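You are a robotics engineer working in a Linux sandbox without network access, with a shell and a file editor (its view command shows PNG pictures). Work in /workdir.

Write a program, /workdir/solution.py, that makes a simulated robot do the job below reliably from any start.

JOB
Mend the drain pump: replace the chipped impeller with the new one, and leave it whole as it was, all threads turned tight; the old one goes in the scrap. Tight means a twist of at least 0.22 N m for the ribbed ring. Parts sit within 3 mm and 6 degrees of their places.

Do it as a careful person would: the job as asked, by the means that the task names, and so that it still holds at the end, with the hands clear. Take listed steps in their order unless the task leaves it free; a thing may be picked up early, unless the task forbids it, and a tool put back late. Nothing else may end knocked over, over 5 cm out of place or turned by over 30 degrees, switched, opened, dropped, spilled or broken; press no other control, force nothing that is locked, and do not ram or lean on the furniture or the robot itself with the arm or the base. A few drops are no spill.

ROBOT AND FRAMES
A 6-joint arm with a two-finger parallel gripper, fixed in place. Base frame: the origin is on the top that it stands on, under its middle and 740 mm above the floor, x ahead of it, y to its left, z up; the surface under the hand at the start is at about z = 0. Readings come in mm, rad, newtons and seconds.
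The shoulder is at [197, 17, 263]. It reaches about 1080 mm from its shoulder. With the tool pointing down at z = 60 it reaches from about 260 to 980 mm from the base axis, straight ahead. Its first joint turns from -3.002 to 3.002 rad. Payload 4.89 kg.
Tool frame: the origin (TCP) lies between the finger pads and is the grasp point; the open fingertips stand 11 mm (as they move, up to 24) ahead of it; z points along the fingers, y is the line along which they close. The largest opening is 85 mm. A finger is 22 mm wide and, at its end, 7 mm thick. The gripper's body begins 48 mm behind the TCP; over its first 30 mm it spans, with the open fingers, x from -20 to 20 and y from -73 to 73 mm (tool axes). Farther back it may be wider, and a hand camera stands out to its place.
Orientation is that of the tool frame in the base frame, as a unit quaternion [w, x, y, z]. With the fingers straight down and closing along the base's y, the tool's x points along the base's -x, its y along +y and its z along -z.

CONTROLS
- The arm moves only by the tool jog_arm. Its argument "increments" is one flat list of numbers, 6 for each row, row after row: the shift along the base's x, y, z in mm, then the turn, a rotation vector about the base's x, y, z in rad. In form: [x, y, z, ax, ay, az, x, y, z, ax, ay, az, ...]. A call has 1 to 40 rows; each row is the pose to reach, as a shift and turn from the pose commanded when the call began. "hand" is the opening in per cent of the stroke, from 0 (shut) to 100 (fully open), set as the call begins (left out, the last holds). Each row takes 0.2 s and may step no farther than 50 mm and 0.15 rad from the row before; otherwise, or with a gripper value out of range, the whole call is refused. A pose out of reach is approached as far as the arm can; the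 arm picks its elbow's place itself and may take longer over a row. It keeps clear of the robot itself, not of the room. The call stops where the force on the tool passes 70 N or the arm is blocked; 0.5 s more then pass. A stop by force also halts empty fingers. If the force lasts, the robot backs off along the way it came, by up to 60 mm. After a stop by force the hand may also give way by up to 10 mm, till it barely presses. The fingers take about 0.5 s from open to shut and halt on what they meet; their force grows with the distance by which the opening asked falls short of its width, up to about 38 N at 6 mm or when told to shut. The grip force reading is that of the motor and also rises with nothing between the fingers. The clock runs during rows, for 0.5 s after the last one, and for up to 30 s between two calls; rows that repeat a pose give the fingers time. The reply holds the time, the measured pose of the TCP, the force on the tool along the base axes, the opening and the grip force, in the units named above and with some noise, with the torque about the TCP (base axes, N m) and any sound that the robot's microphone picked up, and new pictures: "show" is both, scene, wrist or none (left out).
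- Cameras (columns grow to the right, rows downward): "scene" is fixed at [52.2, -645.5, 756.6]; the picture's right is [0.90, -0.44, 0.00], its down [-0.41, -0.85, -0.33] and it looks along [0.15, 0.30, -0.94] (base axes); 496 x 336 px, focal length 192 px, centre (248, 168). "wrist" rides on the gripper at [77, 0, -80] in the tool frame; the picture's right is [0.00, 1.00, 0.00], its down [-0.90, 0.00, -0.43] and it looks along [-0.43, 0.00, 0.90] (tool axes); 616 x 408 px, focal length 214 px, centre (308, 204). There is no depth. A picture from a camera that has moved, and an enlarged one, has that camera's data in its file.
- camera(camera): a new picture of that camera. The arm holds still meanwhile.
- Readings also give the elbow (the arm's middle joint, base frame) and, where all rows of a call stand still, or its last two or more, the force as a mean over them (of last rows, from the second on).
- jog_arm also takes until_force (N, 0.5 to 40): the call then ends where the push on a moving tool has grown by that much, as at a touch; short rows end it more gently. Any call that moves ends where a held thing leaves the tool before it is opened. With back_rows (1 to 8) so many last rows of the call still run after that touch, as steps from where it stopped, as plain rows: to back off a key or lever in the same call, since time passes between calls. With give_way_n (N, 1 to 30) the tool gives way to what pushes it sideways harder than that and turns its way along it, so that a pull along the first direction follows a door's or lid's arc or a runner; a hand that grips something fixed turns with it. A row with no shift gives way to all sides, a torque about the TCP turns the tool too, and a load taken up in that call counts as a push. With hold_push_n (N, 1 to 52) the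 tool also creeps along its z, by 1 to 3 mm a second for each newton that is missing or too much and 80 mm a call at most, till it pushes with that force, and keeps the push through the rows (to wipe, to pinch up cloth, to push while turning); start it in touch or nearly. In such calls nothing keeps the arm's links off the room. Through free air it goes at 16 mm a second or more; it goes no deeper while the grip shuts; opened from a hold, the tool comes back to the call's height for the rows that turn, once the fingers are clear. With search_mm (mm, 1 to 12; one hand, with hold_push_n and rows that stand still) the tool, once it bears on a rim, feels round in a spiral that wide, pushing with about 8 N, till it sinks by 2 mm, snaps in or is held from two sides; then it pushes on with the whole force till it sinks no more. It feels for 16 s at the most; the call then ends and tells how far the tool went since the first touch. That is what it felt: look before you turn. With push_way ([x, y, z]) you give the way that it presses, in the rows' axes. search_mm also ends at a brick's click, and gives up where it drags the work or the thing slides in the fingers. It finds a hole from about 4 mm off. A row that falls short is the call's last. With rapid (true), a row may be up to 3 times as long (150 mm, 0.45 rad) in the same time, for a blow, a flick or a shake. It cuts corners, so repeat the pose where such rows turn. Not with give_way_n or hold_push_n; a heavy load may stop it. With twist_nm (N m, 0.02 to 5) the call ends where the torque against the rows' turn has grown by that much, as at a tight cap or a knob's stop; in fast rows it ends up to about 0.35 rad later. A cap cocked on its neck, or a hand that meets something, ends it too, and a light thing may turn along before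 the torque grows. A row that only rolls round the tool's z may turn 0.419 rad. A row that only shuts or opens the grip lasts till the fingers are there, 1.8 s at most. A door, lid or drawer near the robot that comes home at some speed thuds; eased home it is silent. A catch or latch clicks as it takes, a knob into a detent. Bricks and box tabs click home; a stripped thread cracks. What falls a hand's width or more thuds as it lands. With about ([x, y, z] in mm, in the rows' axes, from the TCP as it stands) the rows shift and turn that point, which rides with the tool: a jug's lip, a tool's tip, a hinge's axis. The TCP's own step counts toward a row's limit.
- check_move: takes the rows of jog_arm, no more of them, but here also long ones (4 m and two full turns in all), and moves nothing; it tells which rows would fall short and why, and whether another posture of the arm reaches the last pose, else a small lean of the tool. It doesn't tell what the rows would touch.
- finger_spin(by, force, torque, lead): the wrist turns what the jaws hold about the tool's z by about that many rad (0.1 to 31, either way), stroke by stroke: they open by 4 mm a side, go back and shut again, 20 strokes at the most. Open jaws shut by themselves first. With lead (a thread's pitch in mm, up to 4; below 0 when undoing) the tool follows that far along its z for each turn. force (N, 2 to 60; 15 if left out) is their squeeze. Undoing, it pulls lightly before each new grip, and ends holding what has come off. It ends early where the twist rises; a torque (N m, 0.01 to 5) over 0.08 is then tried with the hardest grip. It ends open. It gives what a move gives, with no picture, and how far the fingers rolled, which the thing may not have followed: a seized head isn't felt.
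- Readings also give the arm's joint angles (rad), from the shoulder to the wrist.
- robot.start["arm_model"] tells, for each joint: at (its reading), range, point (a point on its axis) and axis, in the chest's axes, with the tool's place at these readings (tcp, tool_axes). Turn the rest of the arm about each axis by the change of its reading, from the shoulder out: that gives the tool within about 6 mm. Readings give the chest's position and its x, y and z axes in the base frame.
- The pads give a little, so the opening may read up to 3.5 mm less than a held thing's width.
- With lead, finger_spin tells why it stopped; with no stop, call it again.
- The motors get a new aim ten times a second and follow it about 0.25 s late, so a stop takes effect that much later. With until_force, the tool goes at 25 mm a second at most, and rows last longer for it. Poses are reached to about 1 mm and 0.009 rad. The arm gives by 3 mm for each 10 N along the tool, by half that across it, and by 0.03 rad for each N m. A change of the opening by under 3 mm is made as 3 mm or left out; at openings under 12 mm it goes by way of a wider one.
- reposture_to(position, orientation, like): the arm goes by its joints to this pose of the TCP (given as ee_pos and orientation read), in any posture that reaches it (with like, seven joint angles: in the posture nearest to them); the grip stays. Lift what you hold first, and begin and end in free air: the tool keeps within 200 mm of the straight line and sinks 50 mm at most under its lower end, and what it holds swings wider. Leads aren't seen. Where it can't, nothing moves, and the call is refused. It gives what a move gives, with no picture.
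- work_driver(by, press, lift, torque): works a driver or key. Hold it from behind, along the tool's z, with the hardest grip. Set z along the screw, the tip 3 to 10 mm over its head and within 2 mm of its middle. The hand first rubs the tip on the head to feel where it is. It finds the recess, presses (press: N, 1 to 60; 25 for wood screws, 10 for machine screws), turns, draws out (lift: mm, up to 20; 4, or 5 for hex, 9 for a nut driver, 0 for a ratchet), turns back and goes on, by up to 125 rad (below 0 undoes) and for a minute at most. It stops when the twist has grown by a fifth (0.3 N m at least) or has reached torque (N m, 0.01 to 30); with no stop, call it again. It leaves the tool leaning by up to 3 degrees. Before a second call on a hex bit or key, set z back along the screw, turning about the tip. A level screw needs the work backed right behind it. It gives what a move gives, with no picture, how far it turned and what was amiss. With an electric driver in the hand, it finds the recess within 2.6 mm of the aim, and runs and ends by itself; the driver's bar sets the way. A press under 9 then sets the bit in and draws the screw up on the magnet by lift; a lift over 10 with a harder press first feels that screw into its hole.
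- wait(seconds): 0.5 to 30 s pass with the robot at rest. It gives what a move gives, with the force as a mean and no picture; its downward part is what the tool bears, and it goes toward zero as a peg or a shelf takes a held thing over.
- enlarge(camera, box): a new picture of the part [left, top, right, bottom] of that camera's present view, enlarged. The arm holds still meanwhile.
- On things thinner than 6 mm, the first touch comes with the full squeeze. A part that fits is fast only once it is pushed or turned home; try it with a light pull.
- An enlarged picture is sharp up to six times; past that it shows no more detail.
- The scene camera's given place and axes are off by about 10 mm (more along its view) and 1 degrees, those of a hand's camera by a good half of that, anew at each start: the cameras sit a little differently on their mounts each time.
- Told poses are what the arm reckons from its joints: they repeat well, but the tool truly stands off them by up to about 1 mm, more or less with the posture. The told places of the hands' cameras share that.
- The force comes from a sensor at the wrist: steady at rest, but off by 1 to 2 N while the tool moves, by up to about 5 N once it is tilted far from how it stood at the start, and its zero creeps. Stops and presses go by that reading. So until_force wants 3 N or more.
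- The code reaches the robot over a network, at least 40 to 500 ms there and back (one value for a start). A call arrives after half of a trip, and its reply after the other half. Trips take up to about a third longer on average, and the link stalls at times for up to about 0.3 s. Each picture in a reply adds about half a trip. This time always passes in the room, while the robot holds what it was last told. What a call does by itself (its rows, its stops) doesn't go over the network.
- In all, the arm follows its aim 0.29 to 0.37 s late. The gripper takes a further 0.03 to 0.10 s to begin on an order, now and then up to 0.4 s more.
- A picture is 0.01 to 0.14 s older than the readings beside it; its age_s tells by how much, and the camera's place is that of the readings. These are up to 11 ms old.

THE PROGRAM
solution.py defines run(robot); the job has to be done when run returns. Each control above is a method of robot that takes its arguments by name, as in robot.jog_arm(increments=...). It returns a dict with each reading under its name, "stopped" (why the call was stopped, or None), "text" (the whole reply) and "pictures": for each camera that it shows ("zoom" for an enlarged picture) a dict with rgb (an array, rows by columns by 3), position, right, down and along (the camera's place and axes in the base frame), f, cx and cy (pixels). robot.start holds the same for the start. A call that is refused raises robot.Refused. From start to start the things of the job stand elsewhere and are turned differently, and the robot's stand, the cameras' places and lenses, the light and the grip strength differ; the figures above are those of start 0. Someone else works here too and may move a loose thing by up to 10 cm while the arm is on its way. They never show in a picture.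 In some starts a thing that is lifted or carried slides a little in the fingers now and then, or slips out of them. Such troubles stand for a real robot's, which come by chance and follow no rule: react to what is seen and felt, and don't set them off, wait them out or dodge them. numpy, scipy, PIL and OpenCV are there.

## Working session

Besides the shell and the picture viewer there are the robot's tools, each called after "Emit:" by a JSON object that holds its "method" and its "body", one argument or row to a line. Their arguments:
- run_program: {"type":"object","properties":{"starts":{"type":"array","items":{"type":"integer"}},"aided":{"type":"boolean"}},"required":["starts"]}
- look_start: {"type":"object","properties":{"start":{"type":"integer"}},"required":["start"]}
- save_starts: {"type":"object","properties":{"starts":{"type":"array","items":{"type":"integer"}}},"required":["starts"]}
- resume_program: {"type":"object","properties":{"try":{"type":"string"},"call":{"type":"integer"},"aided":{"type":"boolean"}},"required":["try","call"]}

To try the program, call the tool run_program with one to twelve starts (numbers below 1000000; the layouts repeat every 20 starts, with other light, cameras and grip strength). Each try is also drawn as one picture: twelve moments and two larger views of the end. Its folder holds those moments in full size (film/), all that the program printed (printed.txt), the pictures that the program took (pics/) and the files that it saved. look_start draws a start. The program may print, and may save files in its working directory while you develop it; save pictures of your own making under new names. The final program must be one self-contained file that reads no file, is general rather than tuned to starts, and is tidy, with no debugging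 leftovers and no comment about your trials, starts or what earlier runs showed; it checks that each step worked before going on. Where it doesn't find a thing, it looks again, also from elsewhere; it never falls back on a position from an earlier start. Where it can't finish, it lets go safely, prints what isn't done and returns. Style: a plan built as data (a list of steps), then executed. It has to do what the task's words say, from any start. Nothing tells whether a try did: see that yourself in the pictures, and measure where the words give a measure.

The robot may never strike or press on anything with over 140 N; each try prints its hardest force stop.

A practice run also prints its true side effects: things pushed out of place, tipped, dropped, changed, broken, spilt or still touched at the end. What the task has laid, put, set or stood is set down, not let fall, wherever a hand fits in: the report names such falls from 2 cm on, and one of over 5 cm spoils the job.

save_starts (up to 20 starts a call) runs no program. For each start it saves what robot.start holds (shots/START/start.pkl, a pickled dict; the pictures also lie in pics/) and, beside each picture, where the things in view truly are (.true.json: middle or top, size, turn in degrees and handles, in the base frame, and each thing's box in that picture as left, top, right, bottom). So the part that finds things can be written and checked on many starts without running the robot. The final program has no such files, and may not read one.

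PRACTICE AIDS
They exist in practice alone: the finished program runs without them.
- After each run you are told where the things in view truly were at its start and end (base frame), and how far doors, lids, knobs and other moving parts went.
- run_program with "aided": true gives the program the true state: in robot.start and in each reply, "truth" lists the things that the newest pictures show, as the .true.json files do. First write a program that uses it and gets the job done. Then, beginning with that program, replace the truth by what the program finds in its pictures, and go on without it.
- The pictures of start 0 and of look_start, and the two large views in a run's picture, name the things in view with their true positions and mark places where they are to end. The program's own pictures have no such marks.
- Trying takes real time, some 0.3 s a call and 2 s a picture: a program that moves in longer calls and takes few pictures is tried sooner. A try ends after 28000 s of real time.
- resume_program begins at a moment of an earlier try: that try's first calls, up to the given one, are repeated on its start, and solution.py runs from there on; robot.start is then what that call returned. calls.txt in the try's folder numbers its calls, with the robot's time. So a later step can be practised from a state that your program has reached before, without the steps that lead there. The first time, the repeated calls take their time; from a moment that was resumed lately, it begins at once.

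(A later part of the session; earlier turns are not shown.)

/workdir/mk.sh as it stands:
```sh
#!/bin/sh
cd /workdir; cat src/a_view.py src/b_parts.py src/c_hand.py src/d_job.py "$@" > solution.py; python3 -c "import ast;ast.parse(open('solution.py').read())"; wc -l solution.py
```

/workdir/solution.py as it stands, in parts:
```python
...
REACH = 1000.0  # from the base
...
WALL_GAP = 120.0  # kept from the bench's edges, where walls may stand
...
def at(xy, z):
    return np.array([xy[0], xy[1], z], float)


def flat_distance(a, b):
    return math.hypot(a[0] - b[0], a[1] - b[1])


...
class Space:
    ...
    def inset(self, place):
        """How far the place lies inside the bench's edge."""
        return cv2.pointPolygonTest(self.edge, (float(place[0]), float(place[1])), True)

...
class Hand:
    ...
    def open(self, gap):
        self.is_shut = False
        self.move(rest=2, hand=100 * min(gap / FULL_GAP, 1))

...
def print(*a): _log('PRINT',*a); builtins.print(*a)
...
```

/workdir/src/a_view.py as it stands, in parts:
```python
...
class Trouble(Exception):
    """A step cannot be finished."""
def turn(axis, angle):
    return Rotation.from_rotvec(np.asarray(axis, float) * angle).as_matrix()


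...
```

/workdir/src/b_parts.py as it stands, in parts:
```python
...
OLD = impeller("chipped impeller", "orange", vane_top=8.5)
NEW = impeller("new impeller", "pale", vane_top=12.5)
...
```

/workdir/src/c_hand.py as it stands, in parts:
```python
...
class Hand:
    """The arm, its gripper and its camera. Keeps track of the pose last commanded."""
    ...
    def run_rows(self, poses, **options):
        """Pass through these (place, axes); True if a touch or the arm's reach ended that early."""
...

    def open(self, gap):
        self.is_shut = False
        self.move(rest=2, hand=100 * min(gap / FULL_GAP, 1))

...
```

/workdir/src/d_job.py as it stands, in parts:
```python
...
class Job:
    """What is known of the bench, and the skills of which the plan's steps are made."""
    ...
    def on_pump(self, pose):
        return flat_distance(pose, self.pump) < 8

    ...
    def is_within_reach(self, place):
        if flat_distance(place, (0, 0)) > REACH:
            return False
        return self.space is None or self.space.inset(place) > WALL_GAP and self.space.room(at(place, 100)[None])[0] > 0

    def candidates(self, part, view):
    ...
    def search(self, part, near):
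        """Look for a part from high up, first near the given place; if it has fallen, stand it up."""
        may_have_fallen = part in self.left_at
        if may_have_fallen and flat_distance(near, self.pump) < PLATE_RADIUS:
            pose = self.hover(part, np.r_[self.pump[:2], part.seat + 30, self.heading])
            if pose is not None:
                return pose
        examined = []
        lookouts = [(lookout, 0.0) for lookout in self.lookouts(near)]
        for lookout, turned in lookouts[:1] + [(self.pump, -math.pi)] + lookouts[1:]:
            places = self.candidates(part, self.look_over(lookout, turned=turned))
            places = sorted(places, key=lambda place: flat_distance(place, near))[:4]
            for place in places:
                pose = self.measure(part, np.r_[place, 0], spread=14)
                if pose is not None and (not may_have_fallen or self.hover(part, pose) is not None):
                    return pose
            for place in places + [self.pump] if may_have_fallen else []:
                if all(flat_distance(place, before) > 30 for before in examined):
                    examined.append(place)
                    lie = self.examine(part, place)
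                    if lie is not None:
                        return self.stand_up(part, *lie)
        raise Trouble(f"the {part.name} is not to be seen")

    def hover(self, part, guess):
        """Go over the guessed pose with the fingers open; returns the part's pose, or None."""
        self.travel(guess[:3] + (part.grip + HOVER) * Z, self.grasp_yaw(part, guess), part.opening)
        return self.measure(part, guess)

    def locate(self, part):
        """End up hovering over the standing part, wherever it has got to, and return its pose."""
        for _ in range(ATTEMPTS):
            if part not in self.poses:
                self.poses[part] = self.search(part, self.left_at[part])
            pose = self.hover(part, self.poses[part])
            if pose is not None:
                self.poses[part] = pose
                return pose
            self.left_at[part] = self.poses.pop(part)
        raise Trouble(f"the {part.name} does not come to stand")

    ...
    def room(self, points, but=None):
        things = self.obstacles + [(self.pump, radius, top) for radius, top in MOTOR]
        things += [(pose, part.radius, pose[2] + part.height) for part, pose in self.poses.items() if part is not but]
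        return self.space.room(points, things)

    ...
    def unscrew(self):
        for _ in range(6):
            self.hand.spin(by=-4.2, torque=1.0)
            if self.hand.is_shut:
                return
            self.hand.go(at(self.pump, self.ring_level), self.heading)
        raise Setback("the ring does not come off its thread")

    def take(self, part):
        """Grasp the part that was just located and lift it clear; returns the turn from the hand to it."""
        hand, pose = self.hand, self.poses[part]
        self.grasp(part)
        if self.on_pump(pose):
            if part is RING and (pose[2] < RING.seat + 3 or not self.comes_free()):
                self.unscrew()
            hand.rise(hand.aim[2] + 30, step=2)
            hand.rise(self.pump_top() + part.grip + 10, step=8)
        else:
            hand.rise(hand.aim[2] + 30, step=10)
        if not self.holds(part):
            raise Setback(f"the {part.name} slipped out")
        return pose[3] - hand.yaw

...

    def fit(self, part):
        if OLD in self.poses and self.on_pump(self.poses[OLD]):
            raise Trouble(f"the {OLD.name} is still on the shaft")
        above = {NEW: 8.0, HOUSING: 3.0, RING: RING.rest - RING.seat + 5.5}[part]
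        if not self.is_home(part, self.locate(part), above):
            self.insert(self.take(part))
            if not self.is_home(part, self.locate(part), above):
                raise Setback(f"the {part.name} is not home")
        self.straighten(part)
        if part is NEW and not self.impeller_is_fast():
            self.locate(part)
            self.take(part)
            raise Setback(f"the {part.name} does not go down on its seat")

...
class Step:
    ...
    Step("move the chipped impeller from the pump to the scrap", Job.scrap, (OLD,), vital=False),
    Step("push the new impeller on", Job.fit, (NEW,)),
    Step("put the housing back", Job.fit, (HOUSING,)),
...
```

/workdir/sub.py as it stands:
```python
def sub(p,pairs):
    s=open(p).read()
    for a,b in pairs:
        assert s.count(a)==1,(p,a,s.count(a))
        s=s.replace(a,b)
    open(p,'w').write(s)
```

Emit:
{"method": "run_program", "body": {
  "starts": [139,163,164,165,166,167]
}}

```text
start 139: the program ran to its end; ended at 224 s after 108 calls; force stops 0; side effects: none; picture: runs/043_start139/film.png
truly, at the start (base frame, mm): new impeller middle [292.0, -641.0, 12.0], turned 18.0 degrees; pump housing middle [205.0, -500.0, 111.0], turned -90.0 degrees; ribbed ring middle [205.0, -500.0, 76.0], turned -90.0 degrees; scrap top [150.0, -706.0, 4.0], turned 84.0 degrees; scrap tray middle [150.0, -706.0, 13.0], turned 84.0 degrees; drain pump leaflet middle [515.0, -612.0, 133.0], turned -105.0 degrees
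truly, at the end (base frame, mm): new impeller middle [292.0, -641.0, 12.0], turned 18.0 degrees; pump housing middle [205.0, -500.0, 111.0], turned -90.0 degrees; ribbed ring middle [614.0, -233.0, 10.0], turned -27.0 degrees; scrap top [150.0, -706.0, 4.0], turned 84.0 degrees
Setback: DROP ring at [281.0, -425.0, 190.0]
Could not unscrew the ring and put it aside: the ring is not to be seen
Not done: unscrew the ring and put it aside; lift the housing off and put it aside; move the chipped impeller from the pump to the scrap; push the new impeller on; put the housing back; put the ring back; turn the ring tight; take the hand away

start 163: the program ran to its end; ended at 669 s after 328 calls; force stops 0; side effects: dp worn was dropped, not set down; picture: runs/043_start163/film.png
truly, at the start (base frame, mm): new impeller middle [149.0, -558.0, 12.0], turned 122.0 degrees; pump housing middle [255.0, -500.0, 111.0], turned -90.0 degrees; ribbed ring middle [255.0, -500.0, 76.0], turned -90.0 degrees; scrap top [119.0, -666.0, 4.0], turned -165.0 degrees; scrap tray middle [119.0, -666.0, 13.0], turned -165.0 degrees
truly, at the end (base frame, mm): pump housing middle [254.0, -500.0, 111.0], turned -90.0 degrees; ribbed ring middle [255.0, -500.0, 76.0], turned -153.0 degrees; chipped impeller middle [99.0, -690.0, 16.0], turned -64.0 degrees; scrap top [119.0, -666.0, 4.0], turned -165.0 degrees; drain pump leaflet middle [534.0, -632.0, 133.0], turned -69.0 degrees; scrap tray middle [119.0, -666.0, 13.0], turned -165.0 degrees
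Setback: DROP chipped impeller at [120.0, -666.0, 180.0]
Setback: DROP new impeller at [255.0, -500.0, 160.0]
Setback: DROP housing at [315.0, -650.0, 165.0]
The pump is mended.

start 164: the program ran to its end; ended at 759 s after 436 calls; force stops 0; side effects: none; picture: runs/043_start164/film.png
truly, at the start (base frame, mm): new impeller middle [215.0, -543.0, 12.0], turned 112.0 degrees; pump housing middle [305.0, -450.0, 111.0], turned -90.0 degrees; ribbed ring middle [305.0, -450.0, 76.0], turned -90.0 degrees; scrap top [355.0, -724.0, 4.0], turned 14.0 degrees; drain pump leaflet middle [551.0, -381.0, 133.0], turned -72.0 degrees
truly, at the end (base frame, mm): pump housing middle [305.0, -450.0, 111.0], turned -90.0 degrees; ribbed ring middle [305.0, -450.0, 76.0], turned -147.0 degrees; chipped impeller middle [349.0, -708.0, 16.0], turned -89.0 degrees; scrap top [355.0, -724.0, 4.0], turned 14.0 degrees; drain pump leaflet middle [551.0, -381.0, 133.0], turned -72.0 degrees; scrap tray middle [355.0, -724.0, 13.0], turned 14.0 degrees
Setback: DROP ring at [305.0, -300.0, 190.0]
Setback: DROP housing at [147.0, -562.0, 160.0]
Setback: DROP chipped impeller at [355.0, -724.0, 102.0]
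Setback: DROP new impeller at [194.0, -600.0, 161.0]
Setback: DROP housing at [96.0, -682.0, 164.0]
Setback: DROP ring at [312.0, -324.0, 189.0]
The pump is mended.

start 165: the program ran to its end; ended at 986 s after 494 calls; force stops 0; side effects: none; picture: runs/043_start165/film.png
truly, at the start (base frame, mm): new impeller middle [310.0, -581.0, 12.0], turned -139.0 degrees; pump housing middle [255.0, -400.0, 111.0], turned -90.0 degrees; ribbed ring middle [255.0, -400.0, 76.0], turned -90.0 degrees; scrap top [247.0, -761.0, 4.0], turned -97.0 degrees; drain pump leaflet middle [515.0, -481.0, 133.0], turned -71.0 degrees; scrap tray middle [247.0, -761.0, 13.0], turned -97.0 degrees
truly, at the end (base frame, mm): pump housing middle [255.0, -400.0, 111.0], turned -91.0 degrees; ribbed ring middle [255.0, -400.0, 76.0], turned -103.0 degrees; chipped impeller middle [240.0, -762.0, 16.0], turned -6.0 degrees; scrap top [240.0, -762.0, 4.0], turned -96.0 degrees; drain pump leaflet middle [515.0, -481.0, 133.0], turned -71.0 degrees
Setback: DROP ring at [210.0, -444.0, 190.0]
Setback: DROP housing at [191.0, -471.0, 159.0]
Setback: DROP chipped impeller at [299.0, -629.0, 159.0]
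Setback: DROP chipped impeller at [324.0, -760.0, 140.0]
Setback: DROP new impeller at [255.0, -399.0, 161.0]
Setback: DROP housing at [239.0, -422.0, 165.0]
Setback: DROP ring at [255.0, -400.0, 188.0]
The pump is mended.

start 166: the program ran to its end; ended at 559 s after 322 calls; force stops 0; side effects: dp worn was dropped, not set down; picture: runs/043_start166/film.png
truly, at the start (base frame, mm): new impeller middle [365.0, -739.0, 12.0], turned 166.0 degrees; pump housing middle [305.0, -600.0, 111.0], turned -90.0 degrees; ribbed ring middle [305.0, -600.0, 76.0], turned -90.0 degrees; scrap top [284.0, -884.0, 4.0], turned -90.0 degrees; drain pump leaflet middle [576.0, -493.0, 133.0], turned -79.0 degrees
truly, at the end (base frame, mm): pump housing middle [305.0, -600.0, 111.0], turned -90.0 degrees; ribbed ring middle [305.0, -600.0, 76.0], turned -150.0 degrees; chipped impeller middle [302.0, -880.0, 16.0], turned -158.0 degrees; scrap top [284.0, -884.0, 4.0], turned -90.0 degrees; drain pump leaflet middle [576.0, -493.0, 133.0], turned -79.0 degrees; scrap tray middle [284.0, -884.0, 13.0], turned -90.0 degrees
Setback: DROP ring at [185.0, -480.0, 90.0]
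Setback: DROP chipped impeller at [284.0, -885.0, 150.0]
Setback: DROP new impeller at [365.0, -739.0, 160.0]
Setback: DROP housing at [280.0, -616.0, 165.0]
The pump is mended.

start 167: the program ran to its end; ended at 848 s after 431 calls; force stops 0; side effects: none; picture: runs/043_start167/film.png
truly, at the start (base frame, mm): new impeller middle [320.0, -348.0, 12.0], turned 179.0 degrees; pump housing middle [255.0, -450.0, 111.0], turned -90.0 degrees; ribbed ring middle [255.0, -450.0, 76.0], turned -90.0 degrees; scrap top [214.0, -785.0, 4.0], turned -90.0 degrees; drain pump leaflet middle [502.0, -441.0, 133.0], turned -95.0 degrees
truly, at the end (base frame, mm): pump housing middle [255.0, -450.0, 111.0], turned -89.0 degrees; ribbed ring middle [255.0, -450.0, 76.0], turned 91.0 degrees; chipped impeller middle [214.0, -785.0, 16.0], turned -88.0 degrees; scrap top [214.0, -785.0, 4.0], turned -90.0 degrees; drain pump leaflet middle [502.0, -441.0, 133.0], turned -95.0 degrees
Setback: DROP ring at [255.0, -450.0, 183.0]
Setback: the ring does not come off its thread
Setback: DROP housing at [285.0, -598.0, 160.0]
Setback: DROP chipped impeller at [285.0, -717.0, 160.0]
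Setback: DROP chipped impeller at [275.0, -630.0, 140.0]
Setback: the chipped impeller has been moved
Setback: DROP new impeller at [256.0, -448.0, 160.0]
Setback: DROP ring at [255.0, -450.0, 180.0]
The pump is mended.
```

```bash
cd /workdir && python3 - <<'E'
from sub import sub
sub('src/d_job.py',[('''f"the {part.name} is not to be seen"''','''f"the {part.name} is not to be seen within safe reach"'''),
('''        if flat_distance(place, (0, 0)) > REACH:
            return False
        return self.space is None or self.space.inset(place) > WALL_GAP and self.space.room(at(place, 100)[None])[0] > 0
''','''        if self.space is not None and (self.space.inset(place) < WALL_GAP or self.space.room(at(place, 100)[None]) < 0):
            return False
        return flat_distance(place, (0, 0)) < REACH
''')])
E
./mk.sh; python3 -m pyflakes solution.py 2>&1 | head; awk 'length>120{print FNR": "length}' solution.py; python3 - <<'E'
import ast,re
s=open('/workdir/solution.py').read(); t=ast.parse(s)
names=[n.name for n in ast.walk(t) if isinstance(n,(ast.FunctionDef,ast.ClassDef))]+[x.id for n in t.body if isinstance(n,ast.Assign) for tt in n.targets for x in ast.walk(tt) if isinstance(x,ast.Name)]
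print('unused:',[n for n in set(names) if len(re.findall(r'\b'+n+r'\b',s))<2])
print(re.findall(r'open\(.*|import .*',s)[:14])
E
cp -r src bak/src_v4
```

```text
1315 solution.py
python3.13: No module named pyflakes
unused: ['run']
['import math', 'import Callable', 'import suppress', 'import dataclass', 'import cached_property', 'import cv2', 'import numpy as np', 'import ndimage', 'import least_squares, minimize', 'import Rotation', 'open(self, gap):', 'open(gap)', 'open(max(part.opening, hand.gap + 20))', 'open(hand.gap + 20)']
```

Emit:
{"method": "run_program", "body": {
  "starts": [2000,2001,2002,2003,2004,2005,2006,2007,2008,2009]
}}

```text
start 2000: the program ran to its end; ended at 584 s after 263 calls; force stops 0; side effects: none; picture: runs/044_start2000/film.png
truly, at the start (base frame, mm): new impeller middle [295.0, -825.0, 12.0], turned -141.0 degrees; pump housing middle [255.0, -600.0, 111.0], turned -90.0 degrees; ribbed ring middle [255.0, -600.0, 76.0], turned -90.0 degrees; scrap top [161.0, -838.0, 4.0], turned -97.0 degrees; scrap tray middle [161.0, -838.0, 13.0], turned -97.0 degrees
truly, at the end (base frame, mm): pump housing middle [255.0, -600.0, 111.0], turned -89.0 degrees; ribbed ring middle [255.0, -600.0, 76.0], turned -156.0 degrees; chipped impeller middle [161.0, -839.0, 16.0], turned -29.0 degrees; scrap top [161.0, -838.0, 4.0], turned -97.0 degrees; drain pump leaflet middle [516.0, -635.0, 133.0], turned -78.0 degrees; scrap tray middle [161.0, -838.0, 13.0], turned -97.0 degrees
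The pump is mended.

start 2001: the program ran to its end; ended at 620 s after 294 calls; force stops 0; side effects: none; picture: runs/044_start2001/film.png
truly, at the start (base frame, mm): new impeller middle [198.0, -656.0, 12.0], turned 72.0 degrees; pump housing middle [305.0, -550.0, 111.0], turned -90.0 degrees; ribbed ring middle [305.0, -550.0, 76.0], turned -90.0 degrees; scrap top [353.0, -783.0, 4.0], turned -91.0 degrees
truly, at the end (base frame, mm): pump housing middle [305.0, -550.0, 111.0], turned -91.0 degrees; ribbed ring middle [305.0, -550.0, 76.0], turned -153.0 degrees; chipped impeller middle [354.0, -782.0, 16.0], turned -179.0 degrees; scrap top [353.0, -783.0, 4.0], turned -91.0 degrees; drain pump leaflet middle [580.0, -674.0, 133.0], turned -103.0 degrees; scrap tray middle [353.0, -783.0, 13.0], turned -91.0 degrees
Setback: the new impeller has been moved
The pump is mended.

start 2002: the program ran to its end; ended at 527 s after 290 calls; force stops 0; side effects: none; picture: runs/044_start2002/film.png
truly, at the start (base frame, mm): new impeller middle [96.0, -674.0, 12.0], turned -58.0 degrees; pump housing middle [205.0, -550.0, 111.0], turned -90.0 degrees; ribbed ring middle [205.0, -550.0, 76.0], turned -90.0 degrees; scrap top [209.0, -831.0, 4.0], turned -121.0 degrees; scrap tray middle [209.0, -831.0, 13.0], turned -121.0 degrees
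truly, at the end (base frame, mm): pump housing middle [204.0, -550.0, 111.0], turned -89.0 degrees; ribbed ring middle [205.0, -550.0, 76.0], turned -156.0 degrees; chipped impeller middle [209.0, -831.0, 16.0], turned -29.0 degrees; scrap top [209.0, -831.0, 4.0], turned -121.0 degrees; drain pump leaflet middle [503.0, -517.0, 133.0], turned -75.0 degrees; scrap tray middle [209.0, -831.0, 13.0], turned -121.0 degrees
The pump is mended.

start 2003: the program ran to its end; ended at 547 s after 259 calls; force stops 0; side effects: none; picture: runs/044_start2003/film.png
truly, at the start (base frame, mm): pump housing middle [255.0, -500.0, 111.0], turned -90.0 degrees; ribbed ring middle [255.0, -500.0, 76.0], turned -90.0 degrees; scrap top [119.0, -666.0, 4.0], turned -165.0 degrees
truly, at the end (base frame, mm): pump housing middle [255.0, -500.0, 111.0], turned -90.0 degrees; ribbed ring middle [255.0, -500.0, 76.0], turned -154.0 degrees; chipped impeller middle [118.0, -667.0, 16.0], turned -59.0 degrees; scrap top [119.0, -666.0, 4.0], turned -165.0 degrees; scrap tray middle [119.0, -666.0, 13.0], turned -165.0 degrees; drain pump leaflet middle [534.0, -632.0, 133.0], turned -69.0 degrees
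The pump is mended.

start 2004: the program ran to its end; ended at 736 s after 420 calls; force stops 0; side effects: none; picture: runs/044_start2004/film.png
truly, at the start (base frame, mm): new impeller middle [215.0, -543.0, 12.0], turned 112.0 degrees; pump housing middle [305.0, -450.0, 111.0], turned -90.0 degrees; ribbed ring middle [305.0, -450.0, 76.0], turned -90.0 degrees; scrap top [355.0, -724.0, 4.0], turned 14.0 degrees
truly, at the end (base frame, mm): pump housing middle [305.0, -450.0, 111.0], turned -90.0 degrees; ribbed ring middle [305.0, -450.0, 76.0], turned -149.0 degrees; chipped impeller middle [355.0, -725.0, 16.0], turned -90.0 degrees; scrap top [355.0, -724.0, 4.0], turned 14.0 degrees; drain pump leaflet middle [551.0, -381.0, 133.0], turned -72.0 degrees; scrap tray middle [355.0, -724.0, 13.0], turned 14.0 degrees
Setback: stopped in row 8: the held thing left the tool; the commanded pose is now the measured one
The pump is mended.

start 2005: the program ran to its end; ended at 493 s after 262 calls; force stops 0; side effects: none; picture: runs/044_start2005/film.png
truly, at the start (base frame, mm): new impeller middle [310.0, -581.0, 12.0], turned -139.0 degrees; pump housing middle [255.0, -400.0, 111.0], turned -90.0 degrees; ribbed ring middle [255.0, -400.0, 76.0], turned -90.0 degrees; scrap top [247.0, -761.0, 4.0], turned -97.0 degrees; drain pump leaflet middle [515.0, -481.0, 133.0], turned -71.0 degrees
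truly, at the end (base frame, mm): pump housing middle [255.0, -400.0, 111.0], turned -90.0 degrees; ribbed ring middle [255.0, -400.0, 76.0], turned -154.0 degrees; chipped impeller middle [247.0, -761.0, 16.0], turned -179.0 degrees; scrap top [247.0, -761.0, 4.0], turned -97.0 degrees; drain pump leaflet middle [515.0, -481.0, 133.0], turned -71.0 degrees
The pump is mended.

start 2006: the program ran to its end; ended at 696 s after 440 calls; force stops 0; side effects: none; picture: runs/044_start2006/film.png
truly, at the start (base frame, mm): new impeller middle [365.0, -739.0, 12.0], turned 166.0 degrees; pump housing middle [305.0, -600.0, 111.0], turned -90.0 degrees; ribbed ring middle [305.0, -600.0, 76.0], turned -90.0 degrees; scrap top [284.0, -884.0, 4.0], turned -90.0 degrees; drain pump leaflet middle [576.0, -493.0, 133.0], turned -79.0 degrees
truly, at the end (base frame, mm): new impeller middle [305.0, -388.0, 12.0], turned -180.0 degrees; pump housing middle [155.0, -689.0, 33.0], turned -89.0 degrees; ribbed ring middle [186.0, -479.0, 10.0], turned -147.0 degrees; chipped impeller middle [305.0, -600.0, 99.0], turned -122.0 degrees; scrap top [284.0, -884.0, 4.0], turned -90.0 degrees; drain pump leaflet middle [576.0, -493.0, 133.0], turned -79.0 degrees
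Setback: stopped in row 13: the held thing left the tool; the commanded pose is now the measured one
Setback: stopped in row 15: the held thing left the tool; the commanded pose is now the measured one
Setback: stopped in row 12: the held thing left the tool; the commanded pose is now the measured one
Setback: stopped in row 11: the held thing left the tool; the commanded pose is now the measured one
Setback: stopped in row 12: the held thing left the tool; the commanded pose is now the measured one
Setback: stopped in row 13: the held thing left the tool; the commanded pose is now the measured one
Could not move the chipped impeller from the pump to the scrap: 6 attempts failed
Setback: the new impeller does not go on
Setback: the new impeller does not go on
Setback: the new impeller does not go on
Setback: the new impeller does not go on
Setback: the new impeller does not go on
Setback: the new impeller does not go on
Could not push the new impeller on: 6 attempts failed
Not done: move the chipped impeller from the pump to the scrap; push the new impeller on; put the housing back; put the ring back; turn the ring tight; take the hand away

start 2007: the program ran to its end; ended at 527 s after 261 calls; force stops 0; side effects: none; picture: runs/044_start2007/film.png
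truly, at the start (base frame, mm): new impeller middle [320.0, -348.0, 12.0], turned 179.0 degrees; pump housing middle [255.0, -450.0, 111.0], turned -90.0 degrees; ribbed ring middle [255.0, -450.0, 76.0], turned -90.0 degrees; scrap top [214.0, -785.0, 4.0], turned -90.0 degrees; scrap tray middle [214.0, -785.0, 13.0], turned -90.0 degrees; drain pump leaflet middle [502.0, -441.0, 133.0], turned -95.0 degrees
truly, at the end (base frame, mm): pump housing middle [254.0, -450.0, 111.0], turned -89.0 degrees; ribbed ring middle [255.0, -450.0, 76.0], turned -153.0 degrees; chipped impeller middle [215.0, -784.0, 16.0], turned -119.0 degrees; scrap top [214.0, -785.0, 4.0], turned -90.0 degrees; drain pump leaflet middle [502.0, -441.0, 133.0], turned -95.0 degrees
The pump is mended.

start 2008: the program ran to its end; ended at 627 s after 275 calls; force stops 0; side effects: none; picture: runs/044_start2008/film.png
truly, at the start (base frame, mm): new impeller middle [238.0, -632.0, 12.0], turned -29.0 degrees; pump housing middle [305.0, -500.0, 111.0], turned -90.0 degrees; ribbed ring middle [305.0, -500.0, 76.0], turned -90.0 degrees; scrap top [311.0, -762.0, 4.0], turned -98.0 degrees; drain pump leaflet middle [575.0, -602.0, 133.0], turned -110.0 degrees
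truly, at the end (base frame, mm): pump housing middle [305.0, -500.0, 111.0], turned -90.0 degrees; ribbed ring middle [305.0, -500.0, 76.0], turned -153.0 degrees; chipped impeller middle [312.0, -762.0, 16.0], turned -141.0 degrees; scrap top [311.0, -762.0, 4.0], turned -98.0 degrees; drain pump leaflet middle [575.0, -602.0, 133.0], turned -110.0 degrees; scrap tray middle [311.0, -762.0, 13.0], turned -98.0 degrees
Setback: stopped in row 12: the held thing left the tool; the commanded pose is now the measured one
The pump is mended.

start 2009: the program ran to its end; ended at 538 s after 261 calls; force stops 0; side effects: none; picture: runs/044_start2009/film.png
truly, at the start (base frame, mm): new impeller middle [278.0, -713.0, 12.0], turned -153.0 degrees; pump housing middle [255.0, -550.0, 111.0], turned -90.0 degrees; ribbed ring middle [255.0, -550.0, 76.0], turned -90.0 degrees; scrap top [263.0, -884.0, 4.0], turned -94.0 degrees
truly, at the end (base frame, mm): pump housing middle [254.0, -550.0, 111.0], turned -90.0 degrees; ribbed ring middle [255.0, -550.0, 76.0], turned -152.0 degrees; chipped impeller middle [263.0, -885.0, 16.0], turned -119.0 degrees; scrap top [263.0, -884.0, 4.0], turned -94.0 degrees; drain pump leaflet middle [538.0, -668.0, 133.0], turned -104.0 degrees
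The pump is mended.
```

View /workdir/runs/044_start2006/film.png

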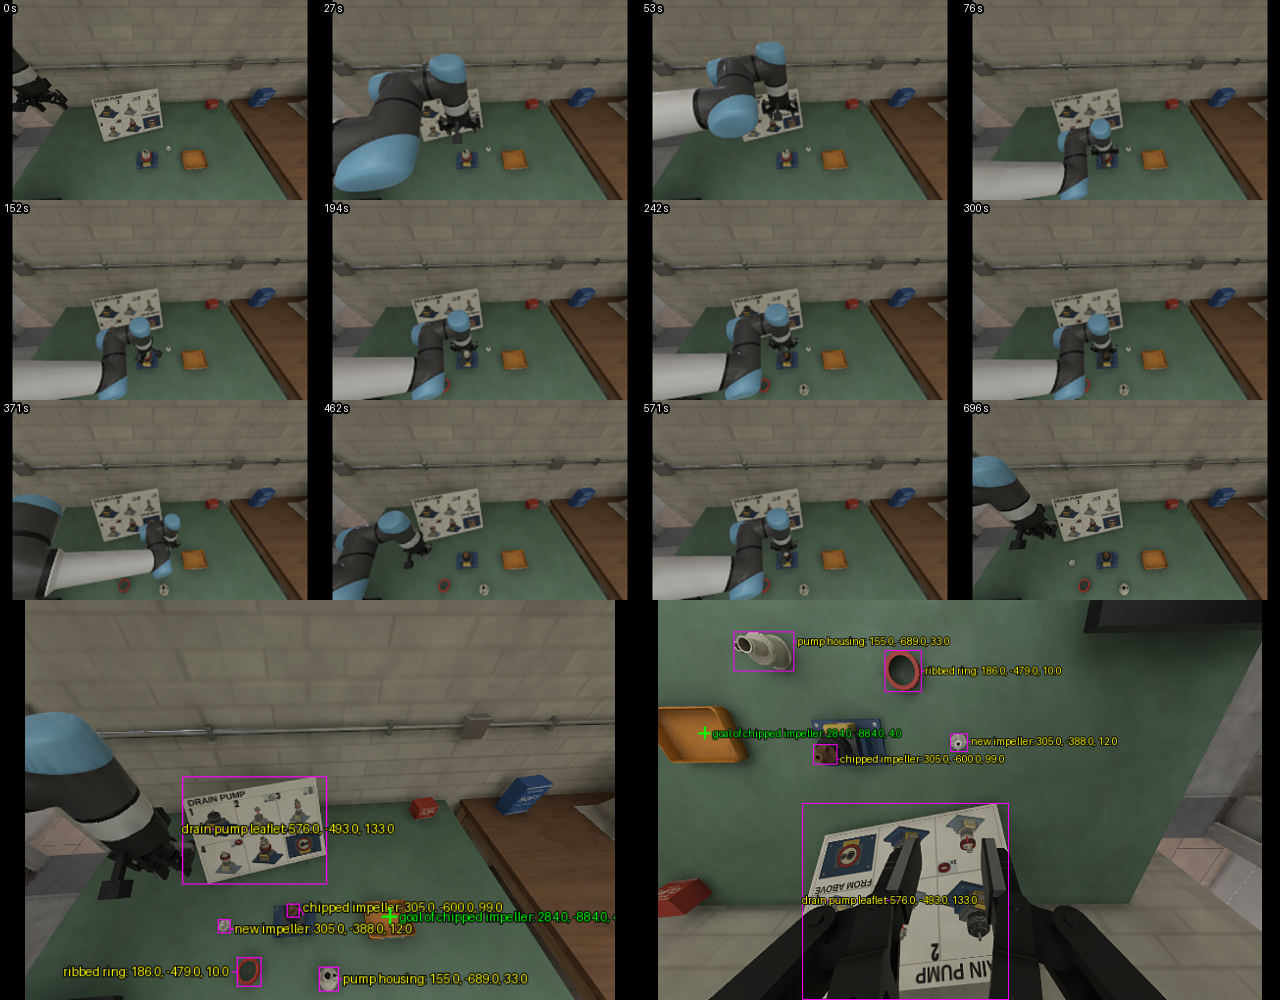

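```bash
cd /workdir && sed -n 120,175p runs/044_start2006/calls.txt | tr '\n' ';'; echo; ls runs/044_start2006/pics/*.png | sed 's/.*\///' | tr '\n' ' '; echo; grep -h "left the tool" runs/0[0-3]*/dev.txt | grep "take (chipped" | cut -c1-150; cat mont.py
```

```text
120 225.9 s jog_arm;121 228.8 s jog_arm;122 230.3 s jog_arm;123 231.5 s jog_arm;124 233.2 s jog_arm;125 235.4 s jog_arm;126 235.4 s camera;127 235.6 s enlarge;128 238.1 s jog_arm;129 239.6 s jog_arm;130 240.5 s jog_arm;131 240.6 s enlarge;132 242.0 s jog_arm;133 242.1 s enlarge;134 243.5 s jog_arm;135 247.2 s jog_arm;136 248.1 s jog_arm;137 249.0 s jog_arm;138 249.9 s jog_arm;139 251.6 s jog_arm;140 254.8 s jog_arm;141 256.3 s jog_arm;142 257.4 s jog_arm;143 259.1 s jog_arm;144 261.3 s jog_arm;145 261.4 s camera;146 261.6 s enlarge;147 264.1 s jog_arm;148 265.6 s jog_arm;149 266.5 s jog_arm;150 266.5 s enlarge;151 267.9 s jog_arm;152 268.0 s enlarge;153 269.4 s jog_arm;154 273.1 s jog_arm;155 274.0 s jog_arm;156 274.9 s jog_arm;157 275.8 s jog_arm;158 277.5 s jog_arm;159 280.2 s jog_arm;160 281.7 s jog_arm;161 282.8 s jog_arm;162 284.5 s jog_arm;163 286.7 s jog_arm;164 286.8 s camera;165 286.9 s enlarge;166 289.4 s jog_arm;167 290.9 s jog_arm;168 291.8 s jog_arm;169 291.9 s enlarge;170 293.3 s jog_arm;171 293.4 s enlarge;172 294.7 s jog_arm;173 298.4 s jog_arm;174 299.3 s jog_arm;175 300.2 s jog_arm;
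000_scene.png 000_wrist.png 003_wrist.png 005_wrist.png 006_zoom.png 009_zoom.png 013_zoom.png 015_zoom.png 019_zoom.png 021_zoom.png 023_zoom.png 025_zoom.png 031_wrist.png 035_wrist.png 037_wrist.png 039_wrist.png 042_wrist.png 044_wrist.png 047_wrist.png 049_wrist.png 053_wrist.png 054_zoom.png 056_wrist.png 058_wrist.png 063_zoom.png 067_zoom.png 073_zoom.png 104_zoom.png 109_zoom.png 131_zoom.png 137_zoom.png 149_wrist.png 150_zoom.png 154_zoom.png 157_zoom.png 170_wrist.png 171_zoom.png 175_zoom.png 177_zoom.png 191_wrist.png 192_zoom.png 196_zoom.png 198_zoom.png 211_wrist.png 212_zoom.png 217_zoom.png 219_zoom.png 232_wrist.png 233_zoom.png 237_zoom.png 239_zoom.png 254_zoom.png 259_zoom.png 265_zoom.png 294_zoom.png 298_zoom.png 304_zoom.png 331_zoom.png 338_zoom.png 345_zoom.png 370_zoom.png 377_zoom.png 384_zoom.png 409_zoom.png 416_zoom.png 423_zoom.png 448_zoom.png 452_zoom.png 458_zoom.png 
import sys
from PIL import Image, ImageDraw
def mont(files,out,cols=3,rot=0):
    ims=[Image.open(f).convert('RGB').rotate(rot,expand=True) for f in files]
    w=max(i.width for i in ims);h=max(i.height for i in ims)
    m=Image.new('RGB',(w*cols,h*((len(ims)+cols-1)//cols)))
    for k,i in enumerate(ims):
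        m.paste(i,((k%cols)*w,(k//cols)*h)); ImageDraw.Draw(m).text(((k%cols)*w+3,(k//cols)*h+3),files[k].replace('runs/','').replace('pics/',''),fill=(255,255,0))
    m.save(out)
if __name__=='__main__':
    mont(sys.argv[4:],sys.argv[1],int(sys.argv[2]),int(sys.argv[3]))
```

```bash
cd /workdir && sed -n 100,119p runs/044_start2006/calls.txt | tr '\n' ';'; python3 mont.py /tmp/s.png 3 0 runs/044_start2006/pics/{131,137,154,157,175,239}_zoom.png; cp solution.py bak/solution_v4.py
```

```text
100 194.7 s jog_arm;101 194.8 s check_move;102 197.4 s jog_arm;103 198.6 s jog_arm;104 204.7 s jog_arm;105 206.5 s jog_arm;106 208.0 s jog_arm;107 209.1 s jog_arm;108 209.2 s check_move;109 210.1 s jog_arm;110 210.2 s enlarge;111 212.8 s jog_arm;112 214.5 s jog_arm;113 216.2 s jog_arm;114 217.1 s jog_arm;115 217.2 s enlarge;116 218.5 s jog_arm;117 222.4 s jog_arm;118 223.3 s jog_arm;119 224.2 s jog_arm;
```

View /tmp/s.png

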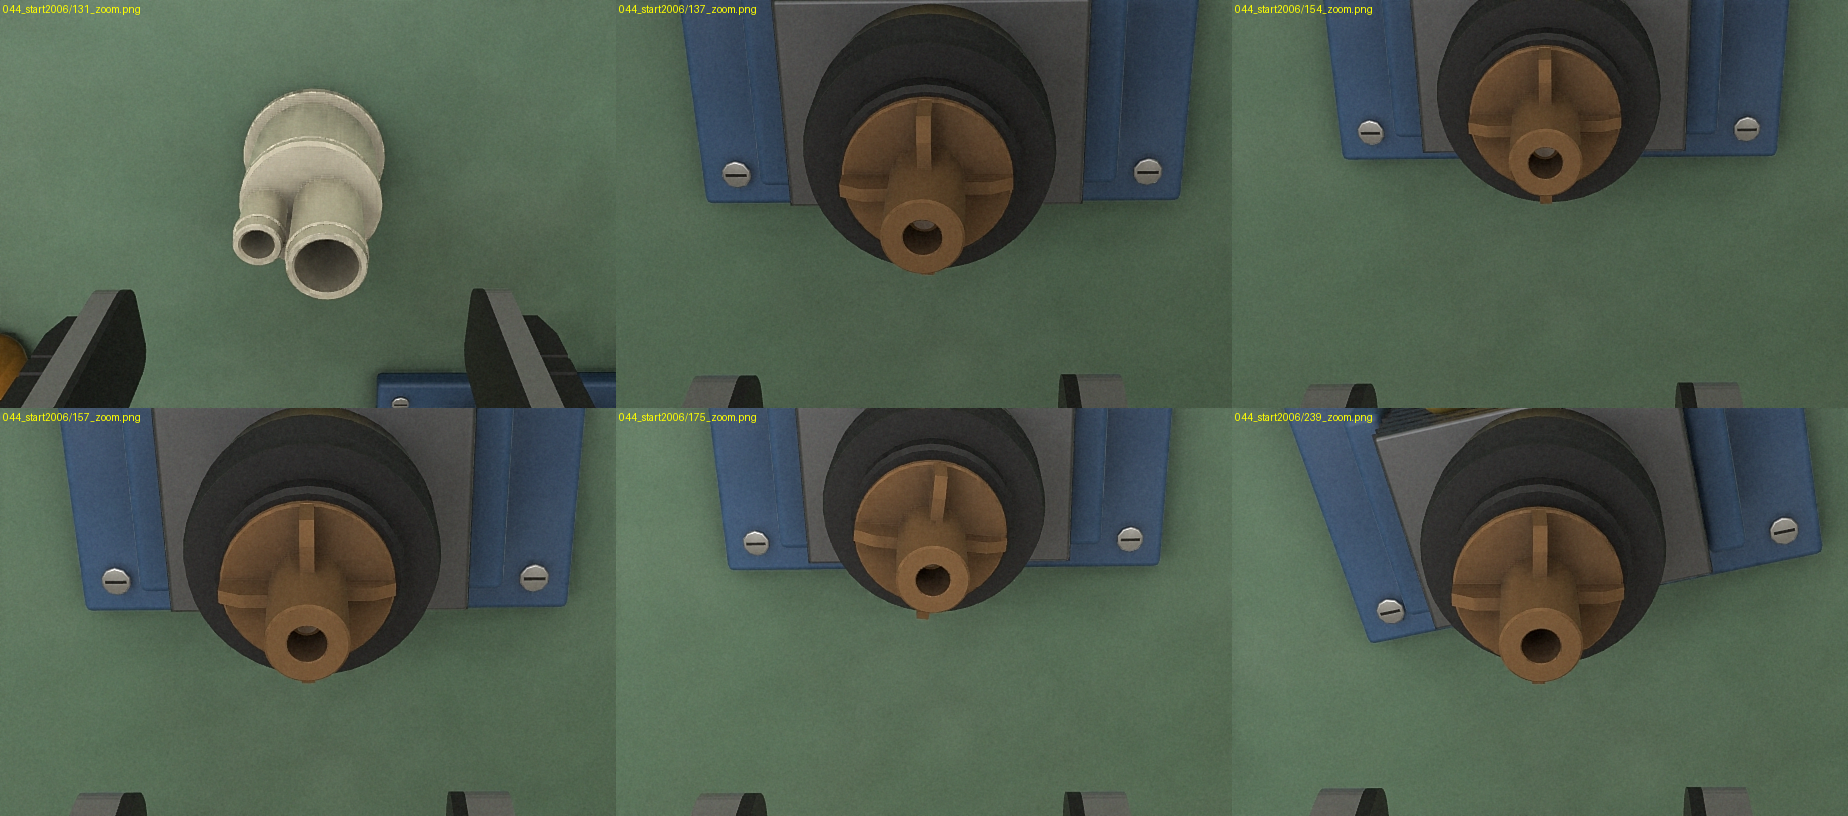

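```bash
cd /workdir && cat > src/x_pull.py <<'E'


def run(robot):
    r=robot.start; print(r['ee_pos'],r['finger_gap'])
    def j(rows,**k):
        r=robot.jog_arm(increments=np.ravel(rows).tolist(),**k); print(r['ee_pos'],r['force'],r['torque'],r['finger_gap'],r['gripper_force'],r['stopped']); return r
    j([[0]*6]*4,hand=0)
    for i in range(14):
        if j([[0,0,2,0,0,0]])['stopped']: break
E
cp src/x_pull.py /tmp/x.py; (echo "import numpy as np"; cat src/x_pull.py) > solution.py
```

```text
(no output)
```

Emit:
{"method": "resume_program", "body": {
  "try": "044_start2006",
  "call": 119
}}

```text
start 2006: the program ran to its end; ended at 239 s after 15 calls; force stops 0; side effects: dp worn is still touched; picture: runs/045_start2006/film.png
truly, at the start (base frame, mm): new impeller middle [365.0, -739.0, 12.0], turned 166.0 degrees; pump housing middle [305.0, -600.0, 111.0], turned -90.0 degrees; ribbed ring middle [305.0, -600.0, 76.0], turned -90.0 degrees; scrap top [284.0, -884.0, 4.0], turned -90.0 degrees; drain pump leaflet middle [576.0, -493.0, 133.0], turned -79.0 degrees
truly, at the end (base frame, mm): new impeller middle [365.0, -739.0, 12.0], turned 166.0 degrees; pump housing middle [155.0, -689.0, 33.0], turned -89.0 degrees; ribbed ring middle [186.0, -479.0, 10.0], turned -147.0 degrees; chipped impeller middle [305.0, -600.0, 126.0], turned -90.0 degrees; scrap top [284.0, -884.0, 4.0], turned -90.0 degrees; drain pump leaflet middle [576.0, -493.0, 133.0], turned -79.0 degrees; scrap tray middle [284.0, -884.0, 13.0], turned -90.0 degrees
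[305.1, -599.4, 121.3] 34.9
[305.1, -599.8, 121.5] [0.4, -1.9, 1.2] [-0.07, 0.06, 0.0] 14.0 27.0 None
[305.1, -599.8, 121.5] [0.4, -1.5, -4.5] [-0.06, 0.02, 0.0] 14.0 26.8 None
[305.1, -599.8, 121.5] [0.7, -1.4, -10.9] [-0.12, 0.04, 0.0] 14.0 26.9 None
[305.1, -599.8, 121.5] [0.8, -2.0, -16.9] [-0.06, 0.05, -0.01] 14.0 27.1 None
[305.1, -599.6, 123.0] [0.6, -1.0, -19.6] [0.02, 0.06, -0.01] 14.0 26.8 None
[305.4, -599.5, 124.7] [0.5, -0.6, -19.7] [0.02, 0.05, -0.01] 14.0 27.0 None
[305.2, -599.9, 133.9] [0.5, 1.5, -11.2] [-0.04, 0.1, -0.01] 14.0 27.0 None
[305.4, -599.5, 141.0] [0.2, 0.0, 0.0] [0.02, 0.04, -0.01] 14.0 27.0 None
[305.3, -599.7, 143.3] [0.2, 0.0, -0.1] [0.02, 0.04, -0.02] 14.0 26.5 None
[305.3, -599.7, 142.8] [0.1, -1.0, 0.3] [0.12, 0.01, -0.01] 14.0 27.5 None
[305.3, -599.8, 144.0] [1.0, -0.5, -0.1] [0.09, 0.12, -0.02] 14.0 26.6 None
[305.7, -599.8, 146.2] [0.7, -0.3, 0.0] [0.05, 0.11, -0.01] 14.0 26.5 None
[305.3, -600.0, 147.9] [0.8, -0.2, -0.6] [0.03, 0.12, -0.02] 14.0 26.8 None
[305.3, -600.1, 150.1] [0.6, -0.1, -0.5] [0.02, 0.09, -0.03] 14.0 26.9 None
[305.5, -599.9, 152.1] [0.4, 0.1, -0.3] [-0.01, 0.05, -0.01] 14.0 26.9 None
```

```bash
cd /workdir && cat > src/x_pull.py <<'E'
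import numpy as np
def run(robot):
    r=robot.start; print(r['ee_pos'],r['finger_gap'])
    def j(rows,**k):
        r=robot.jog_arm(increments=np.ravel(rows).tolist(),**k); print(r['time'],r['ee_pos'],r['force'],r['torque'],r['finger_gap'],r['gripper_force'],r['stopped']); return r
    j([[0]*6]*4,hand=0)
    j([[0,0,2*i,0,0,0] for i in range(1,7)])
    for i in range(8):
        if j([[0,0,2,0,0,0]])['stopped']: break
E
cp src/x_pull.py solution.py; sed -n 100,125p runs/044_start2008/calls.txt | tr '\n' ';'; ls runs/044_start2008/pics/*.png | sed 's/.*\///' | tr '\n' ' '
```

```text
100 235.6 s jog_arm;101 237.1 s jog_arm;102 237.5 s check_move;103 239.8 s jog_arm;104 241.2 s jog_arm;105 247.6 s jog_arm;106 248.8 s jog_arm;107 250.7 s jog_arm;108 252.3 s jog_arm;109 252.7 s check_move;110 253.9 s jog_arm;111 254.4 s enlarge;112 257.5 s jog_arm;113 259.8 s jog_arm;114 261.8 s jog_arm;115 263.1 s jog_arm;116 263.6 s enlarge;117 265.5 s jog_arm;118 269.8 s jog_arm;119 271.0 s jog_arm;120 273.1 s jog_arm;121 276.2 s jog_arm;122 278.4 s jog_arm;123 279.9 s jog_arm;124 281.9 s jog_arm;125 284.6 s jog_arm;000_scene.png 000_wrist.png 004_wrist.png 007_wrist.png 008_zoom.png 010_zoom.png 014_zoom.png 017_zoom.png 021_zoom.png 023_zoom.png 025_zoom.png 028_zoom.png 034_wrist.png 038_wrist.png 040_wrist.png 043_wrist.png 045_wrist.png 048_wrist.png 050_wrist.png 053_wrist.png 055_wrist.png 056_zoom.png 059_wrist.png 061_wrist.png 066_zoom.png 070_zoom.png 076_zoom.png 108_zoom.png 114_zoom.png 136_zoom.png 142_zoom.png 153_wrist.png 154_zoom.png 159_zoom.png 161_zoom.png 171_wrist.png 182_wrist.png 183_zoom.png 187_zoom.png 192_zoom.png 198_zoom.png 214_zoom.png 232_zoom.png 240_zoom.png 246_zoom.png 255_zoom.png 261_zoom.png 269_zoom.png 275_zoom.png 283_zoom.png 286_zoom.png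 310_zoom.png 313_zoom.png 
```

Emit:
{"method": "resume_program", "body": {
  "try": "044_start2006",
  "call": 119
}}

```text
start 2006: the program ran to its end; ended at 232 s after 7 calls; force stops 0; side effects: none; picture: runs/046_start2006/film.png
truly, at the start (base frame, mm): new impeller middle [365.0, -739.0, 12.0], turned 166.0 degrees; pump housing middle [305.0, -600.0, 111.0], turned -90.0 degrees; ribbed ring middle [305.0, -600.0, 76.0], turned -90.0 degrees; scrap top [284.0, -884.0, 4.0], turned -90.0 degrees; drain pump leaflet middle [576.0, -493.0, 133.0], turned -79.0 degrees
truly, at the end (base frame, mm): new impeller middle [365.0, -739.0, 12.0], turned 166.0 degrees; pump housing middle [155.0, -689.0, 33.0], turned -89.0 degrees; ribbed ring middle [186.0, -479.0, 10.0], turned -147.0 degrees; chipped impeller middle [305.0, -600.0, 97.0], turned -91.0 degrees; scrap top [284.0, -884.0, 4.0], turned -90.0 degrees; drain pump leaflet middle [576.0, -493.0, 133.0], turned -79.0 degrees; scrap tray middle [284.0, -884.0, 13.0], turned -90.0 degrees
[305.1, -599.4, 121.3] 34.9
225.9 [305.1, -599.8, 121.5] [0.4, -1.9, 1.2] [-0.07, 0.06, 0.0] 14.0 27.0 None
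227.8 [305.3, -599.5, 123.0] [1.8, -7.5, -21.6] [-0.22, 0.0, -0.01] 14.0 27.1 None
228.8 [305.2, -599.3, 125.2] [1.9, -8.0, -22.0] [-0.22, 0.04, -0.01] 14.0 26.7 None
229.7 [305.0, -599.4, 127.5] [2.3, -9.0, -22.2] [-0.09, 0.08, -0.01] 14.0 26.5 None
230.6 [304.7, -599.0, 130.1] [2.2, -8.6, -21.4] [-0.14, 0.08, -0.03] 14.0 26.9 None
231.5 [304.8, -599.4, 131.1] [0.0, -6.8, -15.0] [-0.24, 0.19, -0.02] 13.0 24.3 None
231.9 [304.9, -599.3, 141.3] [0.5, 0.6, -0.1] [-0.07, 0.08, -0.01] 0.0 21.7 stopped in row 1: the held thing left the tool; the commanded pose is now the measured one
```

```bash
cd /workdir && cat > src/x_pull.py <<'E'
import numpy as np
def run(robot):
    r=robot.start; print(r['ee_pos'],r['finger_gap'])
    def j(rows,**k):
        r=robot.jog_arm(increments=np.ravel(rows).tolist(),**k); print(r['time'],r['ee_pos'],r['force'],r['torque'],r['finger_gap'],r['gripper_force'],r['stopped']); return r
    j([[0]*6]*4,hand=0)
    j([[0,0,2,0,0,0]]); j([[0,0,1.5,0,0,0]])
    for i in range(10):
        s=(-1)**i
        if j([[0,0,0.25*k,0,0,s*0.15*k] for k in range(1,5)])['stopped']: break
E
cp src/x_pull.py solution.py
```

```text
(no output)
```

Emit:
{"method": "resume_program", "body": {
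  "try": "044_start2006",
  "call": 119
}}

```text
start 2006: the program ran to its end; ended at 243 s after 13 calls; force stops 0; side effects: dp worn is still touched; picture: runs/047_start2006/film.png
truly, at the start (base frame, mm): new impeller middle [365.0, -739.0, 12.0], turned 166.0 degrees; pump housing middle [305.0, -600.0, 111.0], turned -90.0 degrees; ribbed ring middle [305.0, -600.0, 76.0], turned -90.0 degrees; scrap top [284.0, -884.0, 4.0], turned -90.0 degrees; drain pump leaflet middle [576.0, -493.0, 133.0], turned -79.0 degrees
truly, at the end (base frame, mm): new impeller middle [365.0, -739.0, 12.0], turned 166.0 degrees; pump housing middle [155.0, -689.0, 33.0], turned -89.0 degrees; ribbed ring middle [186.0, -479.0, 10.0], turned -147.0 degrees; chipped impeller middle [305.0, -600.0, 106.0], turned -90.0 degrees; scrap top [284.0, -884.0, 4.0], turned -90.0 degrees; drain pump leaflet middle [576.0, -493.0, 133.0], turned -79.0 degrees; scrap tray middle [284.0, -884.0, 13.0], turned -90.0 degrees
[305.1, -599.4, 121.3] 34.9
225.9 [305.1, -599.8, 121.5] [0.4, -1.9, 1.2] [-0.07, 0.06, 0.0] 14.0 27.0 None
226.8 [305.1, -599.8, 121.5] [0.4, -1.5, -4.5] [-0.06, 0.02, 0.0] 14.0 26.8 None
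227.8 [305.1, -599.8, 121.5] [0.6, -0.8, -8.2] [-0.09, 0.04, 0.0] 14.0 26.9 None
229.3 [305.3, -599.5, 122.5] [0.4, 0.0, -8.4] [-0.01, 0.05, -0.05] 14.0 27.3 None
230.8 [305.1, -599.6, 123.5] [0.4, 0.1, -8.2] [-0.05, 0.05, 0.03] 14.0 26.7 None
232.3 [305.2, -599.5, 124.4] [0.5, -0.4, -8.7] [-0.01, 0.06, -0.05] 14.0 27.2 None
233.8 [305.1, -599.5, 125.5] [0.4, -0.4, -9.2] [0.0, 0.05, 0.03] 14.0 27.0 None
235.3 [305.2, -599.6, 126.8] [0.5, -0.4, -9.4] [0.0, 0.06, -0.07] 14.0 26.8 None
236.9 [305.1, -599.4, 127.5] [1.2, -0.1, -9.5] [-0.06, 0.15, 0.05] 14.0 26.9 None
238.4 [305.3, -599.6, 128.9] [0.3, -0.4, -9.4] [0.0, 0.04, -0.06] 14.0 26.9 None
240.0 [305.3, -599.5, 129.5] [0.6, -0.6, -9.2] [0.02, 0.06, 0.05] 14.0 26.7 None
241.5 [305.0, -599.3, 130.6] [0.7, -0.1, -9.1] [-0.08, 0.09, -0.07] 14.0 26.8 None
243.0 [305.3, -599.4, 131.9] [0.5, -0.4, -8.4] [-0.02, 0.04, 0.01] 14.0 26.5 None
```

```bash
cd /workdir && python3 - <<'E'
from sub import sub
sub('src/c_hand.py',[('''    def open(self, gap):''','''    def twist_up(self, height):
        """Rise slowly while turning to and fro: a tight fit then takes less than half the pull."""
        swings = 0.14 * np.cumsum(np.tile(np.repeat([1, -1, -1, 1], 3), 8))
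        rises = np.linspace(0, height, len(swings))
        self.run_rows([(self.aim + rise * Z, turn(Z, swing) @ self.aim_axes) for rise, swing in zip(rises, swings)])

    def open(self, gap):''')])
sub('src/d_job.py',[('''                self.unscrew()
''','''                self.unscrew()
            if part in (OLD, NEW):
                hand.twist_up(20)
'''),
('''            pose = self.hover(part, np.r_[self.pump[:2], part.seat + 30, self.heading])
            if pose is not None:
                return pose
''','''            pose = self.pose_on_pump(part)
            if pose is not None:
                return pose
'''),
('''    def locate(self, part):''','''    def pose_on_pump(self, part):
        return self.hover(part, np.r_[self.pump[:2], part.seat + 30, self.heading])

    def locate(self, part):'''),
('''    def fit(self, part):
        if OLD in self.poses and self.on_pump(self.poses[OLD]):
            raise Trouble(f"the {OLD.name} is still on the shaft")
''','''    def check_shaft(self):
        lies_elsewhere = OLD in self.poses and not self.on_pump(self.poses[OLD])
        if not lies_elsewhere and self.pose_on_pump(OLD) is not None:
            raise Trouble(f"the {OLD.name} is still on it")

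    def fit(self, part):
'''),
('''    Step("push the new impeller on"''','''    Step("make sure that the shaft is bare", Job.check_shaft),
    Step("push the new impeller on"'''),
])
E
cat > src/y_force.py <<'E'


_rr3=Hand.run_rows
def _rr4(self,poses,**o):
    if len(poses)!=96: return _rr3(self,poses,**o)
    out=[]
    for i in range(0,96,32):
        _rr3(self,poses[i:i+32]); out.append((self.reading['ee_pos'][2],self.reading['force'],self.reading['torque'][2]))
    print('twist',self.reading['gripper_force'],out)
Hand.run_rows=_rr4
E
./mk.sh src/y_force.py src/z_dev.py
```

```text
1407 solution.py
```

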